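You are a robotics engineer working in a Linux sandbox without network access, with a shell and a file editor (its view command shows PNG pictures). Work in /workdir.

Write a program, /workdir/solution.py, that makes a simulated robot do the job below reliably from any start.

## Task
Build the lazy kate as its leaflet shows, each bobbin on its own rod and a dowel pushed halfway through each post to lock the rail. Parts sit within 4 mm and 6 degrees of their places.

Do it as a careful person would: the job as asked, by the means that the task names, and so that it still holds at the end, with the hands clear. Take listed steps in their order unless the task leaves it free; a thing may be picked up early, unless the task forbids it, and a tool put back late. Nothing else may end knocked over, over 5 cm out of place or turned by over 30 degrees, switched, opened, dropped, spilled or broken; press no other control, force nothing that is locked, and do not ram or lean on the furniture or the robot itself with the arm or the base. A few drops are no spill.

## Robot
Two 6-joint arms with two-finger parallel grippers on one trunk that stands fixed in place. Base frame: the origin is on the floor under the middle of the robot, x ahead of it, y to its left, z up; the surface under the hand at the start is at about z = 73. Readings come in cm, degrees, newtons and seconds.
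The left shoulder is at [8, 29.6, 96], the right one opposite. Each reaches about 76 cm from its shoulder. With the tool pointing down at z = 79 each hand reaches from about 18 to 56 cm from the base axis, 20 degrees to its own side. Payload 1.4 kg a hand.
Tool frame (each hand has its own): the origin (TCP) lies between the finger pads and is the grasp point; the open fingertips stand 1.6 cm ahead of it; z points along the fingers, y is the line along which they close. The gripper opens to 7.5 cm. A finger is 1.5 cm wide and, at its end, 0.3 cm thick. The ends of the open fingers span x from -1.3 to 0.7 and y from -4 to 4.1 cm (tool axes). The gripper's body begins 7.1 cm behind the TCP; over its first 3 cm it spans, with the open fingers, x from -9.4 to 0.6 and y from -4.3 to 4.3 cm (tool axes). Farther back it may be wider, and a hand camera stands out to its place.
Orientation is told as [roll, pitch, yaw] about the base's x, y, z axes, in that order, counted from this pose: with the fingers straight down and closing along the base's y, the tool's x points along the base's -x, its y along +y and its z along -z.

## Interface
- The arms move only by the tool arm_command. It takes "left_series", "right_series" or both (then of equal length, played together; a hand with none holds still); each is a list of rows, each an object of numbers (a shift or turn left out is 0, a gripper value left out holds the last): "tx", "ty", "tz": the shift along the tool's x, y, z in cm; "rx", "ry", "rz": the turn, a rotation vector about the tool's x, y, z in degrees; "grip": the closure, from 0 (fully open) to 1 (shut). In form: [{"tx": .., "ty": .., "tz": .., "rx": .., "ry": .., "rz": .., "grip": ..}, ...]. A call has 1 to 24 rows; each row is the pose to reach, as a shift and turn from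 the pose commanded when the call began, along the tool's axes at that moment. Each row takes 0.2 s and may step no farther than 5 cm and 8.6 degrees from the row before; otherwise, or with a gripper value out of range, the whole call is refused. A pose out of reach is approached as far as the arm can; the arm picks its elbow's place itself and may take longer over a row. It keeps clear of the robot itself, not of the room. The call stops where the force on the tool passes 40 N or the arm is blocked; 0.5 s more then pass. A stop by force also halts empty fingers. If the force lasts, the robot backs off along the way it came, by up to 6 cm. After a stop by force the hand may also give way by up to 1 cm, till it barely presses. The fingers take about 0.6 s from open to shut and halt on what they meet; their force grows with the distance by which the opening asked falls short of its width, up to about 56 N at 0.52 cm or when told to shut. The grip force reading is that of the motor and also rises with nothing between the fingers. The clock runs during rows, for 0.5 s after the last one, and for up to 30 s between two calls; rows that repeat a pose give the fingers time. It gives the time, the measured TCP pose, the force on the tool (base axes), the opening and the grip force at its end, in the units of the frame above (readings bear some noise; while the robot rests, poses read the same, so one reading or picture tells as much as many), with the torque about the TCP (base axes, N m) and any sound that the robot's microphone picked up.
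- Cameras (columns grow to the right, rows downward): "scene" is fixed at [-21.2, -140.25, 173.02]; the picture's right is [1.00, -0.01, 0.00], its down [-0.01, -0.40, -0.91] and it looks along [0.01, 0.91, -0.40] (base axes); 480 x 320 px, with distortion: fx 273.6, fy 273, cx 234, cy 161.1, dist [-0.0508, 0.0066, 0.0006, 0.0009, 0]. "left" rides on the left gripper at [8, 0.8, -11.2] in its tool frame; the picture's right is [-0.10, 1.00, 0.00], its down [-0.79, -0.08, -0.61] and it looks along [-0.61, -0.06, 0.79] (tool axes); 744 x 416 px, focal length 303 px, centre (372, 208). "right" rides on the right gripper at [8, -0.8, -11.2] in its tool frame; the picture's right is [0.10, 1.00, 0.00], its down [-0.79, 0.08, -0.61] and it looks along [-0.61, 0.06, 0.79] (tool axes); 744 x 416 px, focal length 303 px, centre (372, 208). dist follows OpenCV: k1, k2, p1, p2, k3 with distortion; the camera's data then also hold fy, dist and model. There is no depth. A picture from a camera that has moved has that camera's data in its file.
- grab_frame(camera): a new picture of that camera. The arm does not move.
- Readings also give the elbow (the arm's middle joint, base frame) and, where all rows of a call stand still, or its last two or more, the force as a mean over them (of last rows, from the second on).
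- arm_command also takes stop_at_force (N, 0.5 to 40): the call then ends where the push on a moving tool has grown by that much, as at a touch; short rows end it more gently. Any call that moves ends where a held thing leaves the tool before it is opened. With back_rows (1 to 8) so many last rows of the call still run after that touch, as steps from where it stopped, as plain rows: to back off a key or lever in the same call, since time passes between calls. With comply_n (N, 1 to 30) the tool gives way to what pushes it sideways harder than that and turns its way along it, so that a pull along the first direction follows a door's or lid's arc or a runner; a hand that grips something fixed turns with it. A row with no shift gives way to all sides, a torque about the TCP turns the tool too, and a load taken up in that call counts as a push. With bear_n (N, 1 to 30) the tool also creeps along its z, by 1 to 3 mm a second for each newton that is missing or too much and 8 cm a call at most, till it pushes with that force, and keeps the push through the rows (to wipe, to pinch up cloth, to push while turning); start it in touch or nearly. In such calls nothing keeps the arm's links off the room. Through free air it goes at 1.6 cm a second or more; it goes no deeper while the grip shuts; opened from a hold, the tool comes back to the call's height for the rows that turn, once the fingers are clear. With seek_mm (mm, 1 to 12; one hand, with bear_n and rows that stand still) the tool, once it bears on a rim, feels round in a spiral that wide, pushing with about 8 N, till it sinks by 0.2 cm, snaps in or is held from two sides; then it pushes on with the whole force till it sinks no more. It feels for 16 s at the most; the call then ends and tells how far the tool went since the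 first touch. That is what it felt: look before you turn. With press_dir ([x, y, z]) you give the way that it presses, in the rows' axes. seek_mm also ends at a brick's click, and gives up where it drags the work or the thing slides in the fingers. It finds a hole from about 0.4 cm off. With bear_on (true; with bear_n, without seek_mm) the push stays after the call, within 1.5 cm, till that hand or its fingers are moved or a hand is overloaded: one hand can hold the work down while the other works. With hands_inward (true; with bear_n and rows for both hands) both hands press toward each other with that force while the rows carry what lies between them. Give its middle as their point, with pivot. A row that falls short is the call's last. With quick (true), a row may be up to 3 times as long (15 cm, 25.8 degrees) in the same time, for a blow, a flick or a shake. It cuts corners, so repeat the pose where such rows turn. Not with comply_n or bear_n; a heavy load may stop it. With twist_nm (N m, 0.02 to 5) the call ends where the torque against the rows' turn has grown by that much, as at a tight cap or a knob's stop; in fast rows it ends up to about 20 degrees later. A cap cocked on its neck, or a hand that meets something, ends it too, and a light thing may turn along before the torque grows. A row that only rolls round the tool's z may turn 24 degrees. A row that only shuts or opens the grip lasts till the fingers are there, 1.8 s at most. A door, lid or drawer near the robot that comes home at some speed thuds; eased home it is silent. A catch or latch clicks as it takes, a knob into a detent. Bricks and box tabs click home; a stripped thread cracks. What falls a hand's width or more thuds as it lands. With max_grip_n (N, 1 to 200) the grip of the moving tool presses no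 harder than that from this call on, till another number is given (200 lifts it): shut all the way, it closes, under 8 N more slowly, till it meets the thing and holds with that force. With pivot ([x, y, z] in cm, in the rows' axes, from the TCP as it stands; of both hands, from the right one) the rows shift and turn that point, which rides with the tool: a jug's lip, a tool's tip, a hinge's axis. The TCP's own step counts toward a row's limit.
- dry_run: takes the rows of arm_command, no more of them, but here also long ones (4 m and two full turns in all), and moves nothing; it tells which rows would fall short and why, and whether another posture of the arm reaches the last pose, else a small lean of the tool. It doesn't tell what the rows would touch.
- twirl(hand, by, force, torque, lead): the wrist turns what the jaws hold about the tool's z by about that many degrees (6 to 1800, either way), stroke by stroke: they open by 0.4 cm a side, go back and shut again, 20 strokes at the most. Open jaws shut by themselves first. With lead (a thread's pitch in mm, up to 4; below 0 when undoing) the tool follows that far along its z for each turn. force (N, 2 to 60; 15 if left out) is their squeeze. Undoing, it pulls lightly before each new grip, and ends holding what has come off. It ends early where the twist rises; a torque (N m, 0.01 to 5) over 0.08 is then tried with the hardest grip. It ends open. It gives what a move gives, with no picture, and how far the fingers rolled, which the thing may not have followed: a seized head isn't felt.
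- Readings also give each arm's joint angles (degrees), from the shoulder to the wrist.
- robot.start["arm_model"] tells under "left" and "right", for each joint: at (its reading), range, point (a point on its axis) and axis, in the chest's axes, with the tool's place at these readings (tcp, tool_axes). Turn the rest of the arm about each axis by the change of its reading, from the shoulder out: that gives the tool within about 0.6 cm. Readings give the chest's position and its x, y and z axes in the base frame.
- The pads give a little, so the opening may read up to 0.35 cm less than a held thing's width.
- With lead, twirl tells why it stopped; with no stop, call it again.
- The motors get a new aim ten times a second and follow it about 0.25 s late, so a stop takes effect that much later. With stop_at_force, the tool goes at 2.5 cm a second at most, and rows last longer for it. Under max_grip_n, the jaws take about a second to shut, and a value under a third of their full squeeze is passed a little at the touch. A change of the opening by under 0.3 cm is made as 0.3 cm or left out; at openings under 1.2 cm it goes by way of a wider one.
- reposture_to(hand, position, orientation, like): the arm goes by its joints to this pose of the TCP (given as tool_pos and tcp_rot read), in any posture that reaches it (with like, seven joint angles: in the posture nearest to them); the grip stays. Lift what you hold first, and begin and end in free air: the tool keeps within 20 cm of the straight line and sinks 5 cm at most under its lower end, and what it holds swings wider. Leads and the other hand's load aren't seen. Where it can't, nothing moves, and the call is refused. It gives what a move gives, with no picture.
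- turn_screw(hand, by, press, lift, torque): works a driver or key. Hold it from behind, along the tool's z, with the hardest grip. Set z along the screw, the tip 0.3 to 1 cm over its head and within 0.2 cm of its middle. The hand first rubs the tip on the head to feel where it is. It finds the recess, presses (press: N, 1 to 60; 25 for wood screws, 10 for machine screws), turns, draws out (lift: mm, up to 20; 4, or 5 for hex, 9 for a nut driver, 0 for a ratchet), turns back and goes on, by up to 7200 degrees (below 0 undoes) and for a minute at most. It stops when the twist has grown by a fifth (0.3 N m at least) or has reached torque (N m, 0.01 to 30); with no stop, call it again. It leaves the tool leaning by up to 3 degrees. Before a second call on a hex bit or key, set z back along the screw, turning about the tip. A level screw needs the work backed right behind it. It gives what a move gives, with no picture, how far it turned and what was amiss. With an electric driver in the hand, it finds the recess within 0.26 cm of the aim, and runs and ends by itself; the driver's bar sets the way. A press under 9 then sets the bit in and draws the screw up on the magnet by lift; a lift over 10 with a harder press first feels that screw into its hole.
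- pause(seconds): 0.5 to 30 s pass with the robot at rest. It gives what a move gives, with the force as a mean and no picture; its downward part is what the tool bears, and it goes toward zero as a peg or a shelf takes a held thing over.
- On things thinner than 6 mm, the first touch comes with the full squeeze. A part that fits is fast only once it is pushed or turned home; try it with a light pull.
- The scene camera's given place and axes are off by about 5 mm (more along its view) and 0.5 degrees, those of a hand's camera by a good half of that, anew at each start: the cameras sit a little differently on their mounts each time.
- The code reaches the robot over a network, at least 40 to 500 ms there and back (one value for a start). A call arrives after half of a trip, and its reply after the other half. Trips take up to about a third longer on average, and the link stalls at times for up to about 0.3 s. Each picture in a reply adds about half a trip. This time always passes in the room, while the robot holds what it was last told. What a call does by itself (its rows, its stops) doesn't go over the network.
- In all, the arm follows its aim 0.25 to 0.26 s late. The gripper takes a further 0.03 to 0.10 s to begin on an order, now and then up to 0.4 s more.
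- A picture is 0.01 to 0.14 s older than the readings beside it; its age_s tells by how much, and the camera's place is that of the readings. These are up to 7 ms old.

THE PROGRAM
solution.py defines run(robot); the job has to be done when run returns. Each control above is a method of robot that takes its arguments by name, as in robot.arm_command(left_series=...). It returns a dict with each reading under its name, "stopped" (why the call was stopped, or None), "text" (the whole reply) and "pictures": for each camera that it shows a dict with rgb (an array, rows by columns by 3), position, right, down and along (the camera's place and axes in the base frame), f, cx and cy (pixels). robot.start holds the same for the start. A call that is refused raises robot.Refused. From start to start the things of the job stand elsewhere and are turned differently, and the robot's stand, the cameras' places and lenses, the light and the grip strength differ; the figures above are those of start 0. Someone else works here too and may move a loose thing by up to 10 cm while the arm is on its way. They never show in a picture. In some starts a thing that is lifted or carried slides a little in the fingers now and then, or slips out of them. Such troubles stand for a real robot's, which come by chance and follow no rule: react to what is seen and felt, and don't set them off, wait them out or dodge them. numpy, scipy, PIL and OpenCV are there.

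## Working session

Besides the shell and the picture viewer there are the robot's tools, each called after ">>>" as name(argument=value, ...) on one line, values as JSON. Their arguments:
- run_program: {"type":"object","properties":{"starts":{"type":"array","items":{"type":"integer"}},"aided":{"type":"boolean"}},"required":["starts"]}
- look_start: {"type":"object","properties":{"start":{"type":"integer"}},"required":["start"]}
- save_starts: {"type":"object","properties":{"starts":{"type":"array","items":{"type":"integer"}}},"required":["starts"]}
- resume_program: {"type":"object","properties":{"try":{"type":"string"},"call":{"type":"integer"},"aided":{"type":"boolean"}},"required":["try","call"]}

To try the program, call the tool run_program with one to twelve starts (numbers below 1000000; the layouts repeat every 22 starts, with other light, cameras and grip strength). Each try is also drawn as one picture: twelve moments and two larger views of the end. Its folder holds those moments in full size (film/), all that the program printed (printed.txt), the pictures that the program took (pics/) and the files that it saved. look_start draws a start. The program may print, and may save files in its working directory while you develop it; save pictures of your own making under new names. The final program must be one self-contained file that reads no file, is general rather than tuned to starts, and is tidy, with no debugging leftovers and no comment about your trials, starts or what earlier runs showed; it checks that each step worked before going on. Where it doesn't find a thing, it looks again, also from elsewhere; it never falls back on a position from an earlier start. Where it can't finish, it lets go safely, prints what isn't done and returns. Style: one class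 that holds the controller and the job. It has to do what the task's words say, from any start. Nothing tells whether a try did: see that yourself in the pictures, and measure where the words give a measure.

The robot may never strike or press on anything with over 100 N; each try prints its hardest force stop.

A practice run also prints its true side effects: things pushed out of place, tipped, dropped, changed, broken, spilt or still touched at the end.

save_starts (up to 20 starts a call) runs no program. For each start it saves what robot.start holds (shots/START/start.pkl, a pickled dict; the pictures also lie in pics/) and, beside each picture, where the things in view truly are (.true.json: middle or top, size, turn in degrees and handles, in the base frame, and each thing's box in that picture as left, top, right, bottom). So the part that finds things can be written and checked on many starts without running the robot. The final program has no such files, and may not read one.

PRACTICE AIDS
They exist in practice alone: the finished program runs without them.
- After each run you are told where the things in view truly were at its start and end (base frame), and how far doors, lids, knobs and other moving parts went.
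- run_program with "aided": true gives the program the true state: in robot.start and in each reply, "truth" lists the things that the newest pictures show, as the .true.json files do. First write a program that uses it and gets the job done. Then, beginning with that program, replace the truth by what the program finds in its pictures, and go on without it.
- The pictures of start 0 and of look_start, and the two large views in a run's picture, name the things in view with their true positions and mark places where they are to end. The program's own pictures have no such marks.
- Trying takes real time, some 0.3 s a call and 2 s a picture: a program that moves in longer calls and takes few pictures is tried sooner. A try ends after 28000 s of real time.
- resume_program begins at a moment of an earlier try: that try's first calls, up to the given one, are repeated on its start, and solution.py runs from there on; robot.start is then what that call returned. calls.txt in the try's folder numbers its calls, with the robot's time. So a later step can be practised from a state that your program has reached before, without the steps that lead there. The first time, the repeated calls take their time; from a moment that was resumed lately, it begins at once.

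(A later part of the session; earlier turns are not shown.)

>>> run_program(starts=[1,3,4,5,6,7,8,9,11,12,15,17], aided=true)

```text
start 1: the program ran to its end; ended at 701 s after 488 calls; force stops 0; side effects: none; picture: runs/023_start1/film.png
truly, at the start (base frame, cm): steel bobbin rod middle [56.5, 40.0, 81.4], turned -90.0 degrees; leather brake washer middle [36.5, 41.0, 74.9], turned -90.0 degrees; red plying bobbin middle [29.1, -38.8, 78.9], turned 120.0 degrees; steel bobbin rod middle [56.5, 33.5, 81.4], turned -90.0 degrees; leather brake washer middle [36.5, 33.5, 74.9], turned -90.0 degrees; yellow plying bobbin middle [64.8, -25.1, 78.9], turned 23.0 degrees; steel bobbin rod middle [56.5, 27.0, 81.4], turned -90.0 degrees; leather brake washer middle [36.5, 26.0, 74.9], turned -90.0 degrees; blue plying bobbin middle [58.6, -8.7, 78.9], turned -38.0 degrees; end post middle [46.5, 38.0, 82.3], turned -90.0 degrees; locking dowel middle [34.0, -21.0, 75.4], turned -90.0 degrees; end post middle [46.5, 29.0, 82.3], turned -90.0 degrees; locking dowel middle [34.0, -27.0, 75.4], turned -90.0 degrees; top rail middle [35.2, 6.0, 74.9], turned -101.0 degrees; wooden yarn guide middle [56.5, -34.0, 78.3], turned -90.0 degrees; black tension peg middle [60.1, -37.8, 76.2], turned -129.0 degrees
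truly, at the end (base frame, cm): steel bobbin rod middle [47.8, 10.0, 81.9], turned -88.0 degrees; red plying bobbin middle [47.7, 10.0, 81.8], turned -120.0 degrees; steel bobbin rod middle [47.8, 3.0, 81.9], turned -120.0 degrees; yellow plying bobbin middle [47.8, 3.1, 81.8], turned 72.0 degrees; steel bobbin rod middle [47.8, -4.0, 81.9], turned -134.0 degrees; blue plying bobbin middle [47.8, -4.0, 81.8], turned 4.0 degrees; end post middle [47.8, 15.8, 82.7], turned -89.0 degrees; locking dowel middle [34.0, -21.0, 75.4], turned -90.0 degrees; end post middle [47.8, -9.8, 82.7], turned -90.0 degrees; locking dowel middle [34.0, -27.0, 75.4], turned -90.0 degrees; top rail middle [58.5, -4.2, 74.5], turned -97.0 degrees; wooden yarn guide middle [56.5, -34.0, 78.3], turned -90.0 degrees; black tension peg middle [60.1, -37.8, 76.2], turned -129.0 degrees; lazy kate base middle [46.5, 3.0, 75.1], turned -90.0 degrees
Stopped because no hand can get at the rail. Not fitted: rail, dowel, dowel, peg, guide
calls 488 real 609 cpu 106

start 3: the program ran to its end; ended at 1528 s after 766 calls; force stops 0; side effects: none; picture: runs/023_start3/film.png
truly, at the start (base frame, cm): steel bobbin rod middle [56.5, 45.0, 81.4], turned -90.0 degrees; leather brake washer middle [36.5, 46.0, 74.9], turned -90.0 degrees; red plying bobbin middle [46.7, -21.0, 78.9], turned 179.0 degrees; steel bobbin rod middle [56.5, 38.5, 81.4], turned -90.0 degrees; leather brake washer middle [36.5, 38.5, 74.9], turned -90.0 degrees; yellow plying bobbin middle [65.3, -22.0, 78.9], turned 66.0 degrees; steel bobbin rod middle [56.5, 32.0, 81.4], turned -90.0 degrees; leather brake washer middle [36.5, 31.0, 74.9], turned -90.0 degrees; blue plying bobbin middle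 [55.5, -19.1, 78.9], turned 27.0 degrees; end post middle [46.5, 43.0, 82.3], turned -90.0 degrees; locking dowel middle [34.0, -16.0, 75.4], turned -90.0 degrees; end post middle [46.5, 34.0, 82.3], turned -90.0 degrees; locking dowel middle [34.0, -22.0, 75.4], turned -90.0 degrees; top rail middle [32.5, 8.0, 75.3], turned -90.0 degrees; wooden yarn guide middle [56.5, -29.0, 78.3], turned -90.0 degrees; black tension peg middle [28.5, -30.0, 76.2], turned 24.0 degrees
truly, at the end (base frame, cm): steel bobbin rod middle [47.9, 15.0, 81.9], turned -101.0 degrees; leather brake washer middle [47.9, 15.0, 76.5], turned -173.0 degrees; red plying bobbin middle [47.9, 15.0, 81.8], turned -154.0 degrees; steel bobbin rod middle [47.8, 8.0, 81.9], turned -134.0 degrees; leather brake washer middle [47.8, 7.9, 76.5], turned -103.0 degrees; yellow plying bobbin middle [47.8, 8.0, 81.8], turned 55.0 degrees; steel bobbin rod middle [47.8, 1.0, 81.9], turned -123.0 degrees; blue plying bobbin middle [47.8, 1.1, 81.8], turned 111.0 degrees; end post middle [47.8, 20.8, 82.7], turned -90.0 degrees; locking dowel middle [47.8, -4.9, 89.1], turned -90.0 degrees; end post middle [47.8, -4.8, 82.7], turned -90.0 degrees; locking dowel middle [47.8, 20.8, 89.1], turned -90.0 degrees; top rail middle [47.8, 8.0, 88.1], turned -90.0 degrees; wooden yarn guide middle [42.9, 4.5, 78.9], turned -90.0 degrees; black tension peg middle [43.1, 18.0, 77.0], turned 119.0 degrees; lazy kate base middle [46.6, 8.0, 75.1], turned -90.0 degrees
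The lazy kate is built.
calls 766 real 1296 cpu 130

start 4: the program ran to its end; ended at 428 s after 286 calls; force stops 0; side effects: none; picture: runs/023_start4/film.png
truly, at the start (base frame, cm): steel bobbin rod middle [51.5, 45.0, 81.4], turned -90.0 degrees; leather brake washer middle [31.5, 46.0, 74.9], turned -90.0 degrees; red plying bobbin middle [60.0, -24.0, 78.9], turned 136.0 degrees; steel bobbin rod middle [51.5, 38.5, 81.4], turned -90.0 degrees; leather brake washer middle [31.5, 38.5, 74.9], turned -90.0 degrees; yellow plying bobbin middle [41.1, -32.2, 78.9], turned 87.0 degrees; steel bobbin rod middle [51.5, 32.0, 81.4], turned -90.0 degrees; leather brake washer middle [31.5, 31.0, 74.9], turned -90.0 degrees; blue plying bobbin middle [49.3, -16.2, 78.9], turned 136.0 degrees; end post middle [41.5, 43.0, 82.3], turned -90.0 degrees; locking dowel middle [29.0, -16.0, 75.4], turned -90.0 degrees; end post middle [41.5, 34.0, 82.3], turned -90.0 degrees; locking dowel middle [29.0, -22.0, 75.4], turned -90.0 degrees; top rail middle [23.2, 8.7, 74.5], turned 93.0 degrees; wooden yarn guide middle [51.5, -29.0, 78.3], turned -90.0 degrees; black tension peg middle [59.1, -33.8, 76.2], turned -47.0 degrees
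truly, at the end (base frame, cm): steel bobbin rod middle [42.8, 15.1, 81.9], turned -90.0 degrees; leather brake washer middle [42.8, 14.9, 76.5], turned 172.0 degrees; red plying bobbin middle [60.0, -24.0, 78.9], turned 136.0 degrees; steel bobbin rod middle [42.9, 8.1, 81.9], turned -135.0 degrees; leather brake washer middle [42.7, 8.0, 76.5], turned -157.0 degrees; yellow plying bobbin middle [46.7, -25.3, 78.9], turned 86.0 degrees; steel bobbin rod middle [43.0, 0.7, 81.9], turned -126.0 degrees; leather brake washer middle [42.8, 0.8, 76.5], turned 150.0 degrees; blue plying bobbin middle [49.3, -16.2, 78.9], turned 136.0 degrees; end post middle [42.8, 20.7, 82.7], turned -92.0 degrees; locking dowel middle [29.0, -16.0, 75.4], turned -90.0 degrees; end post middle [42.7, -4.8, 82.7], turned -90.0 degrees; locking dowel middle [29.0, -22.0, 75.4], turned -90.0 degrees; top rail middle [23.2, 8.7, 74.5], turned 93.0 degrees; wooden yarn guide middle [51.5, -29.0, 78.3], turned -90.0 degrees; black tension peg middle [59.1, -33.8, 76.2], turned -47.0 degrees
Stopped because the right arm did not arrive: None. Not fitted: yellow bobbin, blue bobbin, red bobbin, rail, dowel, dowel, peg, guide
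calls 286 real 344 cpu 43

start 5: the program ran to its end; ended at 944 s after 573 calls; force stops 0; side effects: kate dowel on the floor; picture: runs/023_start5/film.png
truly, at the start (base frame, cm): steel bobbin rod middle [56.5, 35.0, 81.4], turned -90.0 degrees; leather brake washer middle [36.5, 36.0, 74.9], turned -90.0 degrees; red plying bobbin middle [48.6, -53.1, 75.7], turned 174.0 degrees; steel bobbin rod middle [56.5, 28.5, 81.4], turned -90.0 degrees; leather brake washer middle [36.5, 28.5, 74.9], turned -90.0 degrees; yellow plying bobbin middle [62.6, -40.5, 78.9], turned 1.0 degrees; steel bobbin rod middle [56.5, 22.0, 81.4], turned -90.0 degrees; leather brake washer middle [36.5, 21.0, 74.9], turned -90.0 degrees; blue plying bobbin middle [59.0, -12.7, 78.9], turned -14.0 degrees; end post middle [46.5, 33.0, 82.3], turned -90.0 degrees; locking dowel middle [34.0, -26.0, 75.4], turned -90.0 degrees; end post middle [46.5, 24.0, 82.3], turned -90.0 degrees; locking dowel middle [34.0, -32.0, 75.4], turned -90.0 degrees; top rail middle [29.9, -6.4, 74.9], turned -100.0 degrees; wooden yarn guide middle [56.5, -39.0, 78.3], turned -90.0 degrees; black tension peg middle [66.1, -32.3, 76.2], turned -3.0 degrees
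truly, at the end (base frame, cm): steel bobbin rod middle [47.7, 4.9, 81.9], turned -79.0 degrees; red plying bobbin middle [47.7, 4.9, 81.8], turned -152.0 degrees; steel bobbin rod middle [47.8, -2.0, 81.9], turned -135.0 degrees; yellow plying bobbin middle [47.8, -2.0, 81.8], turned 51.0 degrees; steel bobbin rod middle [47.8, -9.1, 81.9], turned -123.0 degrees; blue plying bobbin middle [47.8, -9.1, 81.8], turned 20.0 degrees; end post middle [47.7, 10.8, 82.7], turned -89.0 degrees; locking dowel middle [47.6, -14.8, 89.1], turned -90.0 degrees; end post middle [47.8, -14.9, 82.7], turned -90.0 degrees; top rail middle [47.7, -2.1, 88.1], turned -90.0 degrees; wooden yarn guide middle [56.5, -39.0, 78.3], turned -90.0 degrees
Stopped because no hand can get at the dowel. Not fitted: dowel, peg, guide
Could not set the part down: no hand can get at the dowel.
Could not set the part down: no hand can get at the dowel.
Could not set the part down: no hand can get at the dowel.
calls 573 real 733 cpu 97

start 6: the program ran to its end; ended at 1016 s after 647 calls; force stops 0; side effects: none; picture: runs/023_start6/film.png
truly, at the start (base frame, cm): leather brake washer middle [31.5, 36.0, 74.9], turned -90.0 degrees; red plying bobbin middle [37.7, -39.7, 78.9], turned -58.0 degrees; steel bobbin rod middle [51.5, 28.5, 81.4], turned -90.0 degrees; leather brake washer middle [31.5, 28.5, 74.9], turned -90.0 degrees; yellow plying bobbin middle [27.6, -43.0, 78.9], turned 131.0 degrees; steel bobbin rod middle [51.5, 22.0, 81.4], turned -90.0 degrees; leather brake washer middle [31.5, 21.0, 74.9], turned -90.0 degrees; blue plying bobbin middle [53.8, -19.9, 78.9], turned -46.0 degrees; end post middle [41.5, 33.0, 82.3], turned -90.0 degrees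; locking dowel middle [29.0, -26.0, 75.4], turned -90.0 degrees; end post middle [41.5, 24.0, 82.3], turned -90.0 degrees; locking dowel middle [29.0, -32.0, 75.4], turned -90.0 degrees; top rail middle [27.5, -2.0, 75.3], turned -90.0 degrees; wooden yarn guide middle [51.5, -39.0, 78.3], turned -90.0 degrees; black tension peg middle [57.5, -33.2, 76.2], turned 5.0 degrees; lazy kate base middle [41.5, -2.0, 75.1], turned -90.0 degrees
truly, at the end (base frame, cm): steel bobbin rod middle [42.7, 4.9, 81.9], turned -76.0 degrees; red plying bobbin middle [42.8, 5.0, 81.8], turned 3.0 degrees; steel bobbin rod middle [42.7, -2.0, 81.9], turned -136.0 degrees; yellow plying bobbin middle [42.8, -2.0, 81.8], turned 150.0 degrees; steel bobbin rod middle [42.7, -9.0, 81.9], turned -123.0 degrees; blue plying bobbin middle [42.7, -9.0, 81.8], turned 9.0 degrees; end post middle [42.7, 10.8, 82.7], turned -91.0 degrees; locking dowel middle [42.5, -14.8, 89.1], turned -90.0 degrees; end post middle [42.7, -14.9, 82.7], turned -90.0 degrees; locking dowel middle [43.0, 10.8, 89.1], turned -90.0 degrees; top rail middle [42.7, -2.1, 88.1], turned -90.0 degrees; wooden yarn guide middle [37.8, -5.5, 78.9], turned -89.0 degrees; black tension peg middle [38.0, 8.0, 77.0], turned 32.0 degrees; lazy kate base middle [41.5, -2.0, 75.1], turned -90.0 degrees
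The lazy kate is built.
calls 647 real 829 cpu 89

start 7: the program ran to its end; ended at 1054 s after 595 calls; force stops 0; side effects: none; picture: runs/023_start7/film.png
truly, at the start (base frame, cm): steel bobbin rod middle [56.5, 40.0, 81.4], turned -90.0 degrees; leather brake washer middle [36.5, 41.0, 74.9], turned -90.0 degrees; red plying bobbin middle [50.3, -36.4, 78.9], turned 42.0 degrees; steel bobbin rod middle [56.5, 33.5, 81.4], turned -90.0 degrees; leather brake washer middle [36.5, 33.5, 74.9], turned -90.0 degrees; yellow plying bobbin middle [30.4, -36.0, 78.9], turned -107.0 degrees; steel bobbin rod middle [56.5, 27.0, 81.4], turned -90.0 degrees; leather brake washer middle [36.5, 26.0, 74.9], turned -90.0 degrees; blue plying bobbin middle [48.0, -22.8, 78.9], turned -113.0 degrees; end post middle [46.5, 38.0, 82.3], turned -90.0 degrees; locking dowel middle [34.0, -21.0, 75.4], turned -90.0 degrees; end post middle [46.5, 29.0, 82.3], turned -90.0 degrees; locking dowel middle [34.0, -27.0, 75.4], turned -90.0 degrees; top rail middle [32.5, 3.0, 75.3], turned -90.0 degrees; wooden yarn guide middle [56.5, -34.0, 78.3], turned -90.0 degrees; black tension peg middle [56.8, -29.5, 76.2], turned -155.0 degrees
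truly, at the end (base frame, cm): steel bobbin rod middle [47.7, 9.9, 81.9], turned -90.0 degrees; red plying bobbin middle [47.8, 10.0, 81.8], turned 87.0 degrees; steel bobbin rod middle [47.8, 3.0, 81.9], turned -121.0 degrees; yellow plying bobbin middle [47.8, 3.0, 81.8], turned -45.0 degrees; steel bobbin rod middle [47.8, -4.0, 81.9], turned -124.0 degrees; blue plying bobbin middle [47.8, -4.0, 81.8], turned -130.0 degrees; end post middle [47.7, 15.8, 82.7], turned -90.0 degrees; locking dowel middle [47.9, -9.9, 89.1], turned -91.0 degrees; end post middle [47.7, -9.8, 82.7], turned -90.0 degrees; locking dowel middle [28.8, -33.6, 74.2], turned -80.0 degrees; top rail middle [47.7, 2.9, 88.1], turned -90.0 degrees; wooden yarn guide middle [56.5, -34.0, 78.3], turned -90.0 degrees; black tension peg middle [56.8, -29.5, 76.2], turned -155.0 degrees
Stopped because no hand can get at the dowel. Not fitted: dowel, peg, guide
Could not set the part down: no hand can get at the dowel.
Could not set the part down: no hand can get at the dowel.
Could not set the part down: no hand can get at the dowel.
calls 595 real 823 cpu 98

start 8: the program ran to its end; ended at 568 s after 388 calls; force stops 0; side effects: none; picture: runs/023_start8/film.png
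truly, at the start (base frame, cm): steel bobbin rod middle [56.5, 30.0, 81.4], turned -90.0 degrees; leather brake washer middle [36.5, 31.0, 74.9], turned -90.0 degrees; red plying bobbin middle [55.2, -58.8, 75.7], turned 5.0 degrees; steel bobbin rod middle [56.5, 23.5, 81.4], turned -90.0 degrees; leather brake washer middle [36.5, 23.5, 74.9], turned -90.0 degrees; yellow plying bobbin middle [60.1, -17.8, 78.9], turned 84.0 degrees; steel bobbin rod middle [56.5, 17.0, 81.4], turned -90.0 degrees; leather brake washer middle [36.5, 16.0, 74.9], turned -90.0 degrees; blue plying bobbin middle [46.6, -29.2, 78.9], turned -80.0 degrees; end post middle [46.5, 28.0, 82.3], turned -90.0 degrees; locking dowel middle [34.0, -31.0, 75.4], turned -90.0 degrees; end post middle [46.5, 19.0, 82.3], turned -90.0 degrees; locking dowel middle [34.0, -37.0, 75.4], turned -90.0 degrees; top rail middle [34.1, -11.7, 75.1], turned 77.0 degrees; wooden yarn guide middle [56.5, -44.0, 78.3], turned -90.0 degrees; black tension peg middle [57.5, -25.0, 76.2], turned -56.0 degrees
truly, at the end (base frame, cm): steel bobbin rod middle [47.8, 0.0, 81.9], turned -75.0 degrees; leather brake washer middle [47.7, 0.0, 76.5], turned -120.0 degrees; red plying bobbin middle [55.2, -58.8, 75.7], turned 5.0 degrees; steel bobbin rod middle [47.8, -7.0, 81.9], turned -135.0 degrees; yellow plying bobbin middle [47.8, -7.0, 81.8], turned 96.0 degrees; steel bobbin rod middle [47.8, -14.0, 81.9], turned -123.0 degrees; blue plying bobbin middle [47.8, -14.1, 81.8], turned -19.0 degrees; end post middle [47.7, 5.8, 82.7], turned -91.0 degrees; locking dowel middle [34.0, -31.0, 75.4], turned -90.0 degrees; end post middle [47.8, -19.8, 82.7], turned -90.0 degrees; locking dowel middle [34.0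, -37.0, 75.4], turned -90.0 degrees; top rail middle [34.1, -11.7, 75.1], turned 77.0 degrees; wooden yarn guide middle [56.5, -44.0, 78.3], turned -90.0 degrees; black tension peg middle [57.5, -25.0, 76.2], turned -56.0 degrees; lazy kate base middle [46.5, -7.0, 75.1], turned -90.0 degrees
Stopped because no hand can get at the red bobbin. Not fitted: red bobbin, rail, dowel, dowel, peg, guide
calls 388 real 467 cpu 66

start 9: the program ran to its end; ended at 610 s after 334 calls; force stops 0; side effects: none; picture: runs/023_start9/film.png
truly, at the start (base frame, cm): steel bobbin rod middle [51.5, 40.0, 81.4], turned -90.0 degrees; leather brake washer middle [31.5, 41.0, 74.9], turned -90.0 degrees; red plying bobbin middle [43.2, -31.1, 78.9], turned 170.0 degrees; steel bobbin rod middle [51.5, 33.5, 81.4], turned -90.0 degrees; leather brake washer middle [31.5, 33.5, 74.9], turned -90.0 degrees; yellow plying bobbin middle [61.0, -23.2, 78.9], turned 142.0 degrees; steel bobbin rod middle [51.5, 27.0, 81.4], turned -90.0 degrees; leather brake washer middle [31.5, 26.0, 74.9], turned -90.0 degrees; blue plying bobbin middle [24.1, -34.3, 78.9], turned -25.0 degrees; end post middle [41.5, 38.0, 82.3], turned -90.0 degrees; locking dowel middle [29.0, -21.0, 75.4], turned -90.0 degrees; end post middle [41.5, 29.0, 82.3], turned -90.0 degrees; locking dowel middle [29.0, -27.0, 75.4], turned -90.0 degrees; top rail middle [26.6, 6.4, 75.3], turned 90.0 degrees; wooden yarn guide middle [51.5, -34.0, 78.3], turned -90.0 degrees; black tension peg middle [32.1, -3.2, 76.2], turned 124.0 degrees
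truly, at the end (base frame, cm): steel bobbin rod middle [42.9, 10.1, 81.9], turned -90.0 degrees; leather brake washer middle [42.8, 9.9, 76.5], turned 175.0 degrees; red plying bobbin middle [43.2, -31.1, 78.9], turned 169.0 degrees; steel bobbin rod middle [42.6, 3.1, 81.9], turned -122.0 degrees; leather brake washer middle [42.8, 3.0, 76.5], turned -119.0 degrees; yellow plying bobbin middle [61.0, -23.2, 78.9], turned 142.0 degrees; steel bobbin rod middle [42.6, -3.9, 81.9], turned -130.0 degrees; leather brake washer middle [42.7, -4.0, 76.5], turned 166.0 degrees; blue plying bobbin middle [24.1, -34.3, 78.9], turned -25.0 degrees; end post middle [42.8, 15.8, 82.7], turned -92.0 degrees; locking dowel middle [29.0, -21.0, 75.4], turned -90.0 degrees; end post middle [42.8, -9.9, 82.7], turned -90.0 degrees; locking dowel middle [29.0, -27.0, 75.4], turned -90.0 degrees; top rail middle [26.6, 6.4, 75.3], turned 90.0 degrees; wooden yarn guide middle [51.5, -34.0, 78.3], turned -90.0 degrees; black tension peg middle [32.1, -3.2, 76.2], turned 124.0 degrees
Stopped because no hand can get at the yellow bobbin. Not fitted: yellow bobbin, blue bobbin, red bobbin, rail, dowel, dowel, peg, guide
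calls 334 real 481 cpu 57

start 11: the program ran to its end; ended at 474 s after 319 calls; force stops 0; side effects: none; picture: runs/023_start11/film.png
truly, at the start (base frame, cm): leather brake washer middle [36.5, 46.0, 74.9], turned -90.0 degrees; red plying bobbin middle [53.1, -22.3, 78.9], turned 120.0 degrees; steel bobbin rod middle [56.5, 38.5, 81.4], turned -90.0 degrees; leather brake washer middle [36.5, 38.5, 74.9], turned -90.0 degrees; yellow plying bobbin middle [57.5, 5.5, 78.9], turned 128.0 degrees; steel bobbin rod middle [56.5, 32.0, 81.4], turned -90.0 degrees; leather brake washer middle [36.5, 31.0, 74.9], turned -90.0 degrees; blue plying bobbin middle [65.2, -24.6, 78.9], turned -66.0 degrees; end post middle [46.5, 43.0, 82.3], turned -90.0 degrees; locking dowel middle [34.0, -16.0, 75.4], turned -90.0 degrees; end post middle [46.5, 34.0, 82.3], turned -90.0 degrees; locking dowel middle [34.0, -22.0, 75.4], turned -90.0 degrees; top rail middle [41.3, -11.3, 74.5], turned -177.0 degrees; wooden yarn guide middle [56.5, -29.0, 78.3], turned -90.0 degrees; black tension peg middle [37.2, -4.0, 76.2], turned 66.0 degrees; lazy kate base middle [46.5, 8.0, 75.1], turned -90.0 degrees
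truly, at the end (base frame, cm): steel bobbin rod middle [47.6, 15.2, 81.9], turned -90.0 degrees; leather brake washer middle [47.7, 15.0, 76.5], turned 165.0 degrees; red plying bobbin middle [53.1, -22.3, 78.9], turned 120.0 degrees; steel bobbin rod middle [47.8, 8.0, 81.9], turned -136.0 degrees; leather brake washer middle [47.8, 8.0, 76.5], turned -164.0 degrees; yellow plying bobbin middle [57.5, 5.5, 78.9], turned 128.0 degrees; steel bobbin rod middle [47.7, 1.2, 81.9], turned -120.0 degrees; leather brake washer middle [47.8, 1.1, 76.5], turned -164.0 degrees; blue plying bobbin middle [65.2, -24.6, 78.9], turned -66.0 degrees; end post middle [47.8, 20.8, 82.7], turned -89.0 degrees; locking dowel middle [34.0, -16.0, 75.4], turned -90.0 degrees; end post middle [47.8, -4.8, 82.7], turned -89.0 degrees; locking dowel middle [34.0, -22.0, 75.4], turned -90.0 degrees; top rail middle [41.3, -11.3, 74.5], turned -177.0 degrees; wooden yarn guide middle [56.5, -29.0, 78.3], turned -90.0 degrees; black tension peg middle [37.2, -4.0, 76.2], turned 66.0 degrees
Stopped because no hand can get at the yellow bobbin. Not fitted: yellow bobbin, blue bobbin, red bobbin, rail, dowel, dowel, peg, guide
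calls 319 real 389 cpu 52

start 12: the program ran to its end; ended at 938 s after 652 calls; force stops 0; side effects: none; picture: runs/023_start12/film.png
truly, at the start (base frame, cm): steel bobbin rod middle [56.5, 50.0, 81.4], turned -90.0 degrees; leather brake washer middle [36.5, 51.0, 74.9], turned -90.0 degrees; red plying bobbin middle [49.6, -28.0, 78.9], turned -114.0 degrees; steel bobbin rod middle [56.5, 43.5, 81.4], turned -90.0 degrees; leather brake washer middle [36.5, 43.5, 74.9], turned -90.0 degrees; yellow plying bobbin middle [50.8, -12.7, 78.9], turned 146.0 degrees; steel bobbin rod middle [56.5, 37.0, 81.4], turned -90.0 degrees; leather brake washer middle [36.5, 36.0, 74.9], turned -90.0 degrees; blue plying bobbin middle [39.7, -21.9, 78.9], turned 93.0 degrees; end post middle [46.5, 48.0, 82.3], turned -90.0 degrees; locking dowel middle [34.0, -11.0, 75.4], turned -90.0 degrees; end post middle [46.5, 39.0, 82.3], turned -90.0 degrees; locking dowel middle [34.0, -17.0, 75.4], turned -90.0 degrees; top rail middle [33.1, 11.7, 75.3], turned -100.0 degrees; black tension peg middle [38.9, -5.9, 76.2], turned -88.0 degrees; lazy kate base middle [46.5, 13.0, 75.1], turned -90.0 degrees
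truly, at the end (base frame, cm): steel bobbin rod middle [47.8, 20.0, 81.9], turned -99.0 degrees; red plying bobbin middle [47.8, 20.0, 81.8], turned -56.0 degrees; steel bobbin rod middle [47.8, 13.0, 81.9], turned -123.0 degrees; yellow plying bobbin middle [47.8, 13.0, 81.8], turned 176.0 degrees; steel bobbin rod middle [47.8, 6.0, 81.9], turned -124.0 degrees; blue plying bobbin middle [47.8, 6.0, 81.8], turned 72.0 degrees; end post middle [47.8, 25.8, 82.7], turned -90.0 degrees; locking dowel middle [47.8, 0.1, 89.1], turned -91.0 degrees; end post middle [47.8, 0.2, 82.7], turned -91.0 degrees; locking dowel middle [47.8, 25.7, 89.1], turned -90.0 degrees; top rail middle [47.8, 12.9, 88.1], turned -90.0 degrees; wooden yarn guide middle [42.8, 9.5, 78.9], turned -89.0 degrees; black tension peg middle [43.1, 23.0, 77.0], turned -28.0 degrees; lazy kate base middle [46.6, 12.9, 75.1], turned -90.0 degrees
The lazy kate is built.
calls 652 real 841 cpu 94

start 15: the program ran to its end; ended at 589 s after 447 calls; force stops 0; side effects: none; picture: runs/023_start15/film.png
truly, at the start (base frame, cm): steel bobbin rod middle [56.5, 35.0, 81.4], turned -90.0 degrees; leather brake washer middle [36.5, 36.0, 74.9], turned -90.0 degrees; red plying bobbin middle [58.4, -29.8, 78.9], turned 9.0 degrees; steel bobbin rod middle [56.5, 28.5, 81.4], turned -90.0 degrees; leather brake washer middle [36.5, 28.5, 74.9], turned -90.0 degrees; yellow plying bobbin middle [59.8, -17.1, 78.9], turned 80.0 degrees; steel bobbin rod middle [56.5, 22.0, 81.4], turned -90.0 degrees; leather brake washer middle [36.5, 21.0, 74.9], turned -90.0 degrees; blue plying bobbin middle [50.5, -28.8, 78.9], turned -2.0 degrees; end post middle [46.5, 33.0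, 82.3], turned -90.0 degrees; locking dowel middle [34.0, -26.0, 75.4], turned -90.0 degrees; end post middle [46.5, 24.0, 82.3], turned -90.0 degrees; locking dowel middle [34.0, -32.0, 75.4], turned -90.0 degrees; top rail middle [29.3, -6.2, 74.9], turned -91.0 degrees; wooden yarn guide middle [56.5, -39.0, 78.3], turned -90.0 degrees; black tension peg middle [32.5, -36.7, 76.2], turned 16.0 degrees
truly, at the end (base frame, cm): steel bobbin rod middle [47.8, 4.9, 81.9], turned -79.0 degrees; red plying bobbin middle [47.8, 4.9, 81.8], turned 70.0 degrees; steel bobbin rod middle [47.8, -2.1, 81.9], turned -136.0 degrees; yellow plying bobbin middle [47.8, -2.1, 81.8], turned 78.0 degrees; steel bobbin rod middle [47.8, -9.1, 81.9], turned -123.0 degrees; blue plying bobbin middle [47.8, -9.0, 81.8], turned 74.0 degrees; end post middle [47.7, 10.8, 82.7], turned -90.0 degrees; locking dowel middle [34.0, -26.0, 75.4], turned -90.0 degrees; end post middle [47.8, -14.9, 82.7], turned -89.0 degrees; locking dowel middle [34.0, -32.0, 75.4], turned -90.0 degrees; top rail middle [29.2, -6.2, 74.9], turned -91.0 degrees; wooden yarn guide middle [56.5, -39.0, 78.3], turned -90.0 degrees; black tension peg middle [32.5, -36.7, 76.2], turned 16.0 degrees
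Stopped because no hand can get at the rail. Not fitted: rail, dowel, dowel, peg, guide
calls 447 real 540 cpu 81

start 17: the program ran to its end; ended at 431 s after 303 calls; force stops 0; side effects: none; picture: runs/023_start17/film.png
truly, at the start (base frame, cm): steel bobbin rod middle [51.5, 45.0, 81.4], turned -90.0 degrees; leather brake washer middle [31.5, 46.0, 74.9], turned -90.0 degrees; red plying bobbin middle [44.7, -26.0, 78.9], turned 45.0 degrees; steel bobbin rod middle [51.5, 38.5, 81.4], turned -90.0 degrees; leather brake washer middle [31.5, 38.5, 74.9], turned -90.0 degrees; yellow plying bobbin middle [52.9, -14.8, 78.9], turned 176.0 degrees; steel bobbin rod middle [51.5, 32.0, 81.4], turned -90.0 degrees; leather brake washer middle [31.5, 31.0, 74.9], turned -90.0 degrees; blue plying bobbin middle [61.3, -24.1, 78.9], turned -36.0 degrees; end post middle [41.5, 43.0, 82.3], turned -90.0 degrees; locking dowel middle [29.0, -16.0, 75.4], turned -90.0 degrees; end post middle [41.5, 34.0, 82.3], turned -90.0 degrees; locking dowel middle [29.0, -22.0, 75.4], turned -90.0 degrees; top rail middle [27.6, 4.2, 75.1], turned -111.0 degrees; wooden yarn guide middle [51.5, -29.0, 78.3], turned -90.0 degrees; black tension peg middle [33.0, -50.5, 74.1], turned -12.0 degrees
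truly, at the end (base frame, cm): steel bobbin rod middle [42.9, 15.0, 81.9], turned -90.0 degrees; leather brake washer middle [42.8, 15.0, 76.5], turned 164.0 degrees; red plying bobbin middle [44.7, -26.0, 78.9], turned 45.0 degrees; steel bobbin rod middle [42.6, 8.2, 81.9], turned -136.0 degrees; leather brake washer middle [42.8, 8.0, 76.5], turned -112.0 degrees; yellow plying bobbin middle [52.9, -14.8, 78.9], turned 176.0 degrees; steel bobbin rod middle [42.6, 1.2, 81.9], turned -134.0 degrees; leather brake washer middle [42.7, 1.1, 76.5], turned 149.0 degrees; blue plying bobbin middle [61.3, -24.1, 78.9], turned -36.0 degrees; end post middle [42.7, 20.8, 82.7], turned -88.0 degrees; locking dowel middle [29.0, -16.0, 75.4], turned -90.0 degrees; end post middle [42.7, -4.8, 82.7], turned -89.0 degrees; locking dowel middle [29.0, -22.0, 75.4], turned -90.0 degrees; top rail middle [27.6, 4.2, 75.1], turned -111.0 degrees; wooden yarn guide middle [51.5, -29.0, 78.3], turned -90.0 degrees; black tension peg middle [33.0, -50.5, 74.1], turned -12.0 degrees
Stopped because no hand can get at the yellow bobbin. Not fitted: yellow bobbin, blue bobbin, red bobbin, rail, dowel, dowel, peg, guide
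calls 303 real 364 cpu 54
```

```bash
cd /workdir && ls && wc -l src/*.py && ls runs | tail -15
```

```text
ba.py
base0.py
cams.pkl
crop.py
dbg.py
dev.py
ed.py
kin0.py
lg
lib0.py
mk.py
mont.py
off.py
offlib.py
pics
res.py
rough.py
runs
shots
show.py
solution.py
src
src_022
start0
t1.py
t10.py
t11.py
t12.py
t13.py
t14.py
t15.py
t16.py
t2.py
t3.py
t4.py
t5.py
t6.py
t7.py
t8.py
t9.py
tab.py
v
x1.py
x2.py
x3.py
x4.py
x5.py
x6.py
x7.py
xlib.py
xlib2.py
    71 src/a_geom.py
    93 src/b_model.py
   322 src/c_vision.py
   286 src/d_arm.py
   132 src/e_errors.py
   299 src/e_parts.py
   181 src/f_ctrl.py
   233 src/g_see.py
   182 src/h_grasp.py
   223 src/i_job.py
  2022 total
022_start0
022_start10
022_start2
023_start1
023_start11
023_start12
023_start15
023_start17
023_start3
023_start4
023_start5
023_start6
023_start7
023_start8
023_start9
```

```bash
cd /workdir && cat src/h_grasp.py
```

```text
    # ------------------------------------------------------------ gripping

    def rate_grips(self, arm, part, grips, frame, path, play):
        """Scores of grips, by the part's twins, with the part at a pose and shifted along a path."""
        tools = (frame @ part.twins @ grips.poses[:, None]).reshape(-1, 4, 4)
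        gaps = np.minimum(grips.widths + play, FULL_GAP).repeat(len(part.twins))
        stations = [tools, tools @ pose((0, 0, -2.5)), tools @ pose((0, 0, -5))] + [pose(shift) @ tools for shift in path]
        alive, score = np.arange(len(tools)), np.zeros(len(tools))
        slack = np.full(len(tools), 25.0)
        for station in stations:
            joints = joints_for(arm, station[alive])
            slack[alive] = np.minimum(slack[alive], joint_room(arm.linkage, joints))
            score[alive] -= np.abs(joints[:, 4]) / 60 / len(stations)
            alive = alive[slack[alive] > grips.slack]
        for station in stations:
            if len(alive):
                joints = joints_for(arm, station[alive])
                room = self.room_for(arm, joints, gaps[alive], [part])
                score[alive] += np.minimum(room, 1.5) * 2 / len(stations)
                alive = alive[room > grips.margin]
        if len(alive):
            shut = grips.widths.repeat(len(part.twins))[alive]
            alive = alive[self.room_for(arm, joints_for(arm, tools[alive]), shut, [part]) > grips.margin - 0.1]
        result = np.full(len(tools), -np.inf)
        result[alive] = (score + slack / 12)[alive]
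        return result.reshape(len(grips.poses), -1)

    def choices(self, part):
        """For each arm the grips that it may use on a part: only the present one while the part is held."""
        for arm in self.arms:
            if arm.part is part:
                return [(arm, grip_table([(inverse(arm.hold), arm.width, 0.0)], -0.15, 1.5))]
        return [(arm, part.grips) for arm in self.arms]

    def rate_start(self, arm, part, grips):
        if arm.part is part:
            return np.where(np.arange(len(part.twins)) == 0, 0.0, -np.inf)[None]
        path = [] if is_entered(part) else [part.lift * Z]
        scores = self.rate_grips(arm, part, grips, part.frame, path, TAKING_PLAY) + grips.merits[:, None]
        tools = part.frame @ part.twins @ grips.poses[:, None]
        for failed in part.failures:
            scores -= 0.8 * np.exp(-(np.linalg.norm((tools - failed) * (3, 3, 3, 1), axis=(2, 3)) / 2) ** 2)
        return scores

    def rate_seat(self, arm, part, grips):
        """Scores of grips, by drops and twins, for sliding a part onto its seat."""
        way, top = part.seat[:3, 2], misfit(part).height if is_entered(part) else part.depth + 2
        return np.array([self.rate_grips(arm, part, grips, aim_for(part, drop), [way * (top - drop) * share for share in (0.3, 1)],
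                                         LEAVING_PLAY) - 0.4 * drop for drop in part.drops])

    def plan_direct(self, part):
        """The best way to bring a part to its seat in one grip, or None."""
        plans = []
        for arm, grips in self.choices(part):
            starts, seats = self.rate_start(arm, part, grips), self.rate_seat(arm, part, grips)
            if is_entered(part):
                alike = [nearest_twin(part, part.seat, part.frame @ twin) for twin in part.twins]
                nearer = np.array(part.drops) < max(misfit(part).height - 1.0, part.drops[0] + 0.01)
                total = starts + seats[:, :, alike] + np.where(nearer, 0, -20 if arm.part else -np.inf)[:, None, None]
                drop, kind, first = np.unravel_index(np.argmax(total), total.shape)
                last = alike[first]
            else:
                total = starts.max(1)[:, None] + seats
                drop, kind, last = np.unravel_index(np.argmax(total), total.shape)
                first = np.argmax(starts[kind])
            plans.append(SimpleNamespace(score=total.max(), arm=arm, grip=part.twins[first] @ grips.poses[kind],
                                         width=grips.widths[kind], twin=part.twins[last] @ inverse(part.twins[first]),
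                                         drop=part.drops[drop], stop=None))
        best = max(plans, key=lambda plan: plan.score)
        return best if np.isfinite(best.score) else None

    def free_stops(self, part):
        """Poses in which a part could be set down on the mat, clear of everything."""
        balls, things = shape_balls(part.solids), without(self.scene, [part])
        raised = [body('', BOARD[1:])] + without(things, [self.board, self.table])
        level = [frame for up in part.ups if np.abs(up).max() == 1 for frame in resting_poses(part, up, 30)]
        stops = np.array([shifted(frame, (x, y, 0)) for x in (-15, -9, 0, 10, 16) for y in range(-36, 37, 6) for frame in level])
        return stops[clearance(place_balls(stops, balls), raised) > 2.5]

    def plan_detour(self, part, aimless=False):
        """The best way to set a part down so that it can be taken anew; aimless, to set it down anywhere."""
        stops = self.free_stops(part)
        stops = stops[self.random.permutation(len(stops))[:40]]
        starts = [(arm, grips, self.rate_start(arm, part, grips)) for arm, grips in self.choices(part)]
        seats = [self.rate_seat(arm, part, part.grips).max((0, 2)) + part.grips.merits for arm in self.arms]
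        plans = []
        for stop in stops:
            scores = {arm.side: self.rate_grips(arm, part, part.grips, stop, [3 * Z], TAKING_PLAY) for arm in self.arms}
            onward = max((scores[arm.side].max(1) + seat).max() for arm, seat in zip(self.arms, seats))
            onward = 0.0 if aimless else max(onward, -30.0)
            for arm, grips, start in starts:
                placing = (self.rate_grips(arm, part, grips, shifted(stop, 0.3 * Z), [3 * Z], LEAVING_PLAY) if arm.part
                           else scores[arm.side])
                total = start.max(1)[:, None] + placing
                kind, last = np.unravel_index(np.argmax(total), total.shape)
                first = np.argmax(start[kind])
                steady = -3 * (part.round and abs(stop[2, 2]) < 0.5)
                plans.append(SimpleNamespace(score=total.max() + onward + steady, arm=arm, width=grips.widths[kind],
                                             grip=part.twins[first] @ grips.poses[kind],
                                             stop=stop @ part.twins[last] @ inverse(part.twins[first])))
        best = max(plans, key=lambda plan: plan.score, default=None)
        if best is None or not np.isfinite(best.score):
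            raise RuntimeError(f'no hand can get at the {part.name}')
        return best

    def still_there(self, part, view):
        """Checks a part, and the loose ones next to it, against a view. Tells whether all are about where they were."""
        before, middle = part.frame, carry(part.frame, part.middle)
        if self.sight(part, [view], SHIFTED) is False:
            part.found = False
        for other in without(self.parts, [part]):
            near = np.linalg.norm(carry(other.frame, other.middle) - middle) < 12 + other.span / 2
            if near and other.found and other.loose and other.alarms < 3 and self.sight(other, [view], SHIFTED) is False:
                other.found, other.alarms = False, other.alarms + 1
        return not self.missing and np.linalg.norm(twist_between(before, part.frame, middle)[:3]) < 1.0

    def take(self, part, plan):
        """Grips a part, and lifts it unless it is on its way in. Tells whether that worked."""
        arm, gap, entered = plan.arm, min(plan.width + TAKING_PLAY, FULL_GAP), is_entered(part)

        def short_by(distance):
            return part.frame @ plan.grip @ pose((0, 0, -distance))

        self.make_way(arm, [short_by(6), short_by(0), shifted(short_by(0), 5 * Z)], gap)
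        self.set_gap(arm, min(gap, arm.gap))
        self.travel(arm, short_by(5.5))
        self.set_gap(arm, gap)
        part.failures.append(short_by(0))
        if not self.still_there(part, self.look(arm)):
            return False
        self.slide(arm, short_by(2.5), 1.0)
        if self.still_there(part, self.look(arm)):
            self.slide(arm, short_by(0), stop_at_force=15)
            miss = carry(inverse(arm.tool), short_by(0)[:3, 3])
            self.note('miss', miss)
            if 0.25 < np.hypot(miss[0], miss[2]) < 1:
                self.slide(arm, short_by(0), stop_at_force=15)
            self.set_gap(arm, 0, part.force)
            if grips_width(arm, plan.width):
                arm.part, arm.width = part, plan.width
                part.failures.pop()
                set_hold(arm, pinched(arm.tool, part.frame, plan.grip), 0.15, 2.0)
                if not entered:
                    self.slide(arm, shifted(arm.tool, part.lift * Z))
                self.track_held(arm, [self.look(arm)])
                return True
            self.note('GRIP FAILED', arm.gap, plan.width)
            self.set_gap(arm, gap)
        self.slide(arm, arm.tool @ pose((0, 0, -4)), 0.8)
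        return False

    def let_go(self, arm):
        arm.part = None
        self.set_gap(arm, arm.gap + LEAVING_PLAY)
        self.slide(arm, arm.tool @ pose((0, 0, -5)), 0.8)

    def set_down(self, part, plan):
        """Lays the held part on the mat."""
        arm = plan.arm
        self.make_way(arm, [plan.stop @ inverse(arm.hold)], arm.gap)
        self.travel(arm, shifted(plan.stop, 3 * Z) @ inverse(arm.hold))
        self.track_held(arm, [self.look(arm)])
        self.slide(arm, shifted(plan.stop, -0.1 * Z) @ inverse(arm.hold), 0.3, stop_at_force=8)
        self.let_go(arm)
        part.frame = part.rest = shifted(plan.stop, (part.frame - plan.stop)[:3, 3] * (1, 1, 0))
        part.spread, part.loose = LYING, True
        self.still_there(part, self.look(arm))

    def fetch(self, part):
        """Gets a part into a hand in a grip that can seat it. Gives the plan for that."""
        for _ in range(10):
            self.search()
            plan = self.plan_direct(part) or self.plan_detour(part)
            self.note('PLAN', part.name, plan.arm.side, round(plan.score, 1), 'grip', plan.grip[:3, 3], 'toolz', (part.frame @ plan.grip)[:3, 2], 'drop', getattr(plan, 'drop', None), 'stop', None if plan.stop is None else plan.stop[:3, 2:].T)
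            if plan.arm.part is not part:
                if not self.take(part, plan) or plan.stop is None:
                    continue
            if plan.stop is None:
                return plan
            self.set_down(part, plan)
        raise RuntimeError(f'the {part.name} could not be picked up')
```

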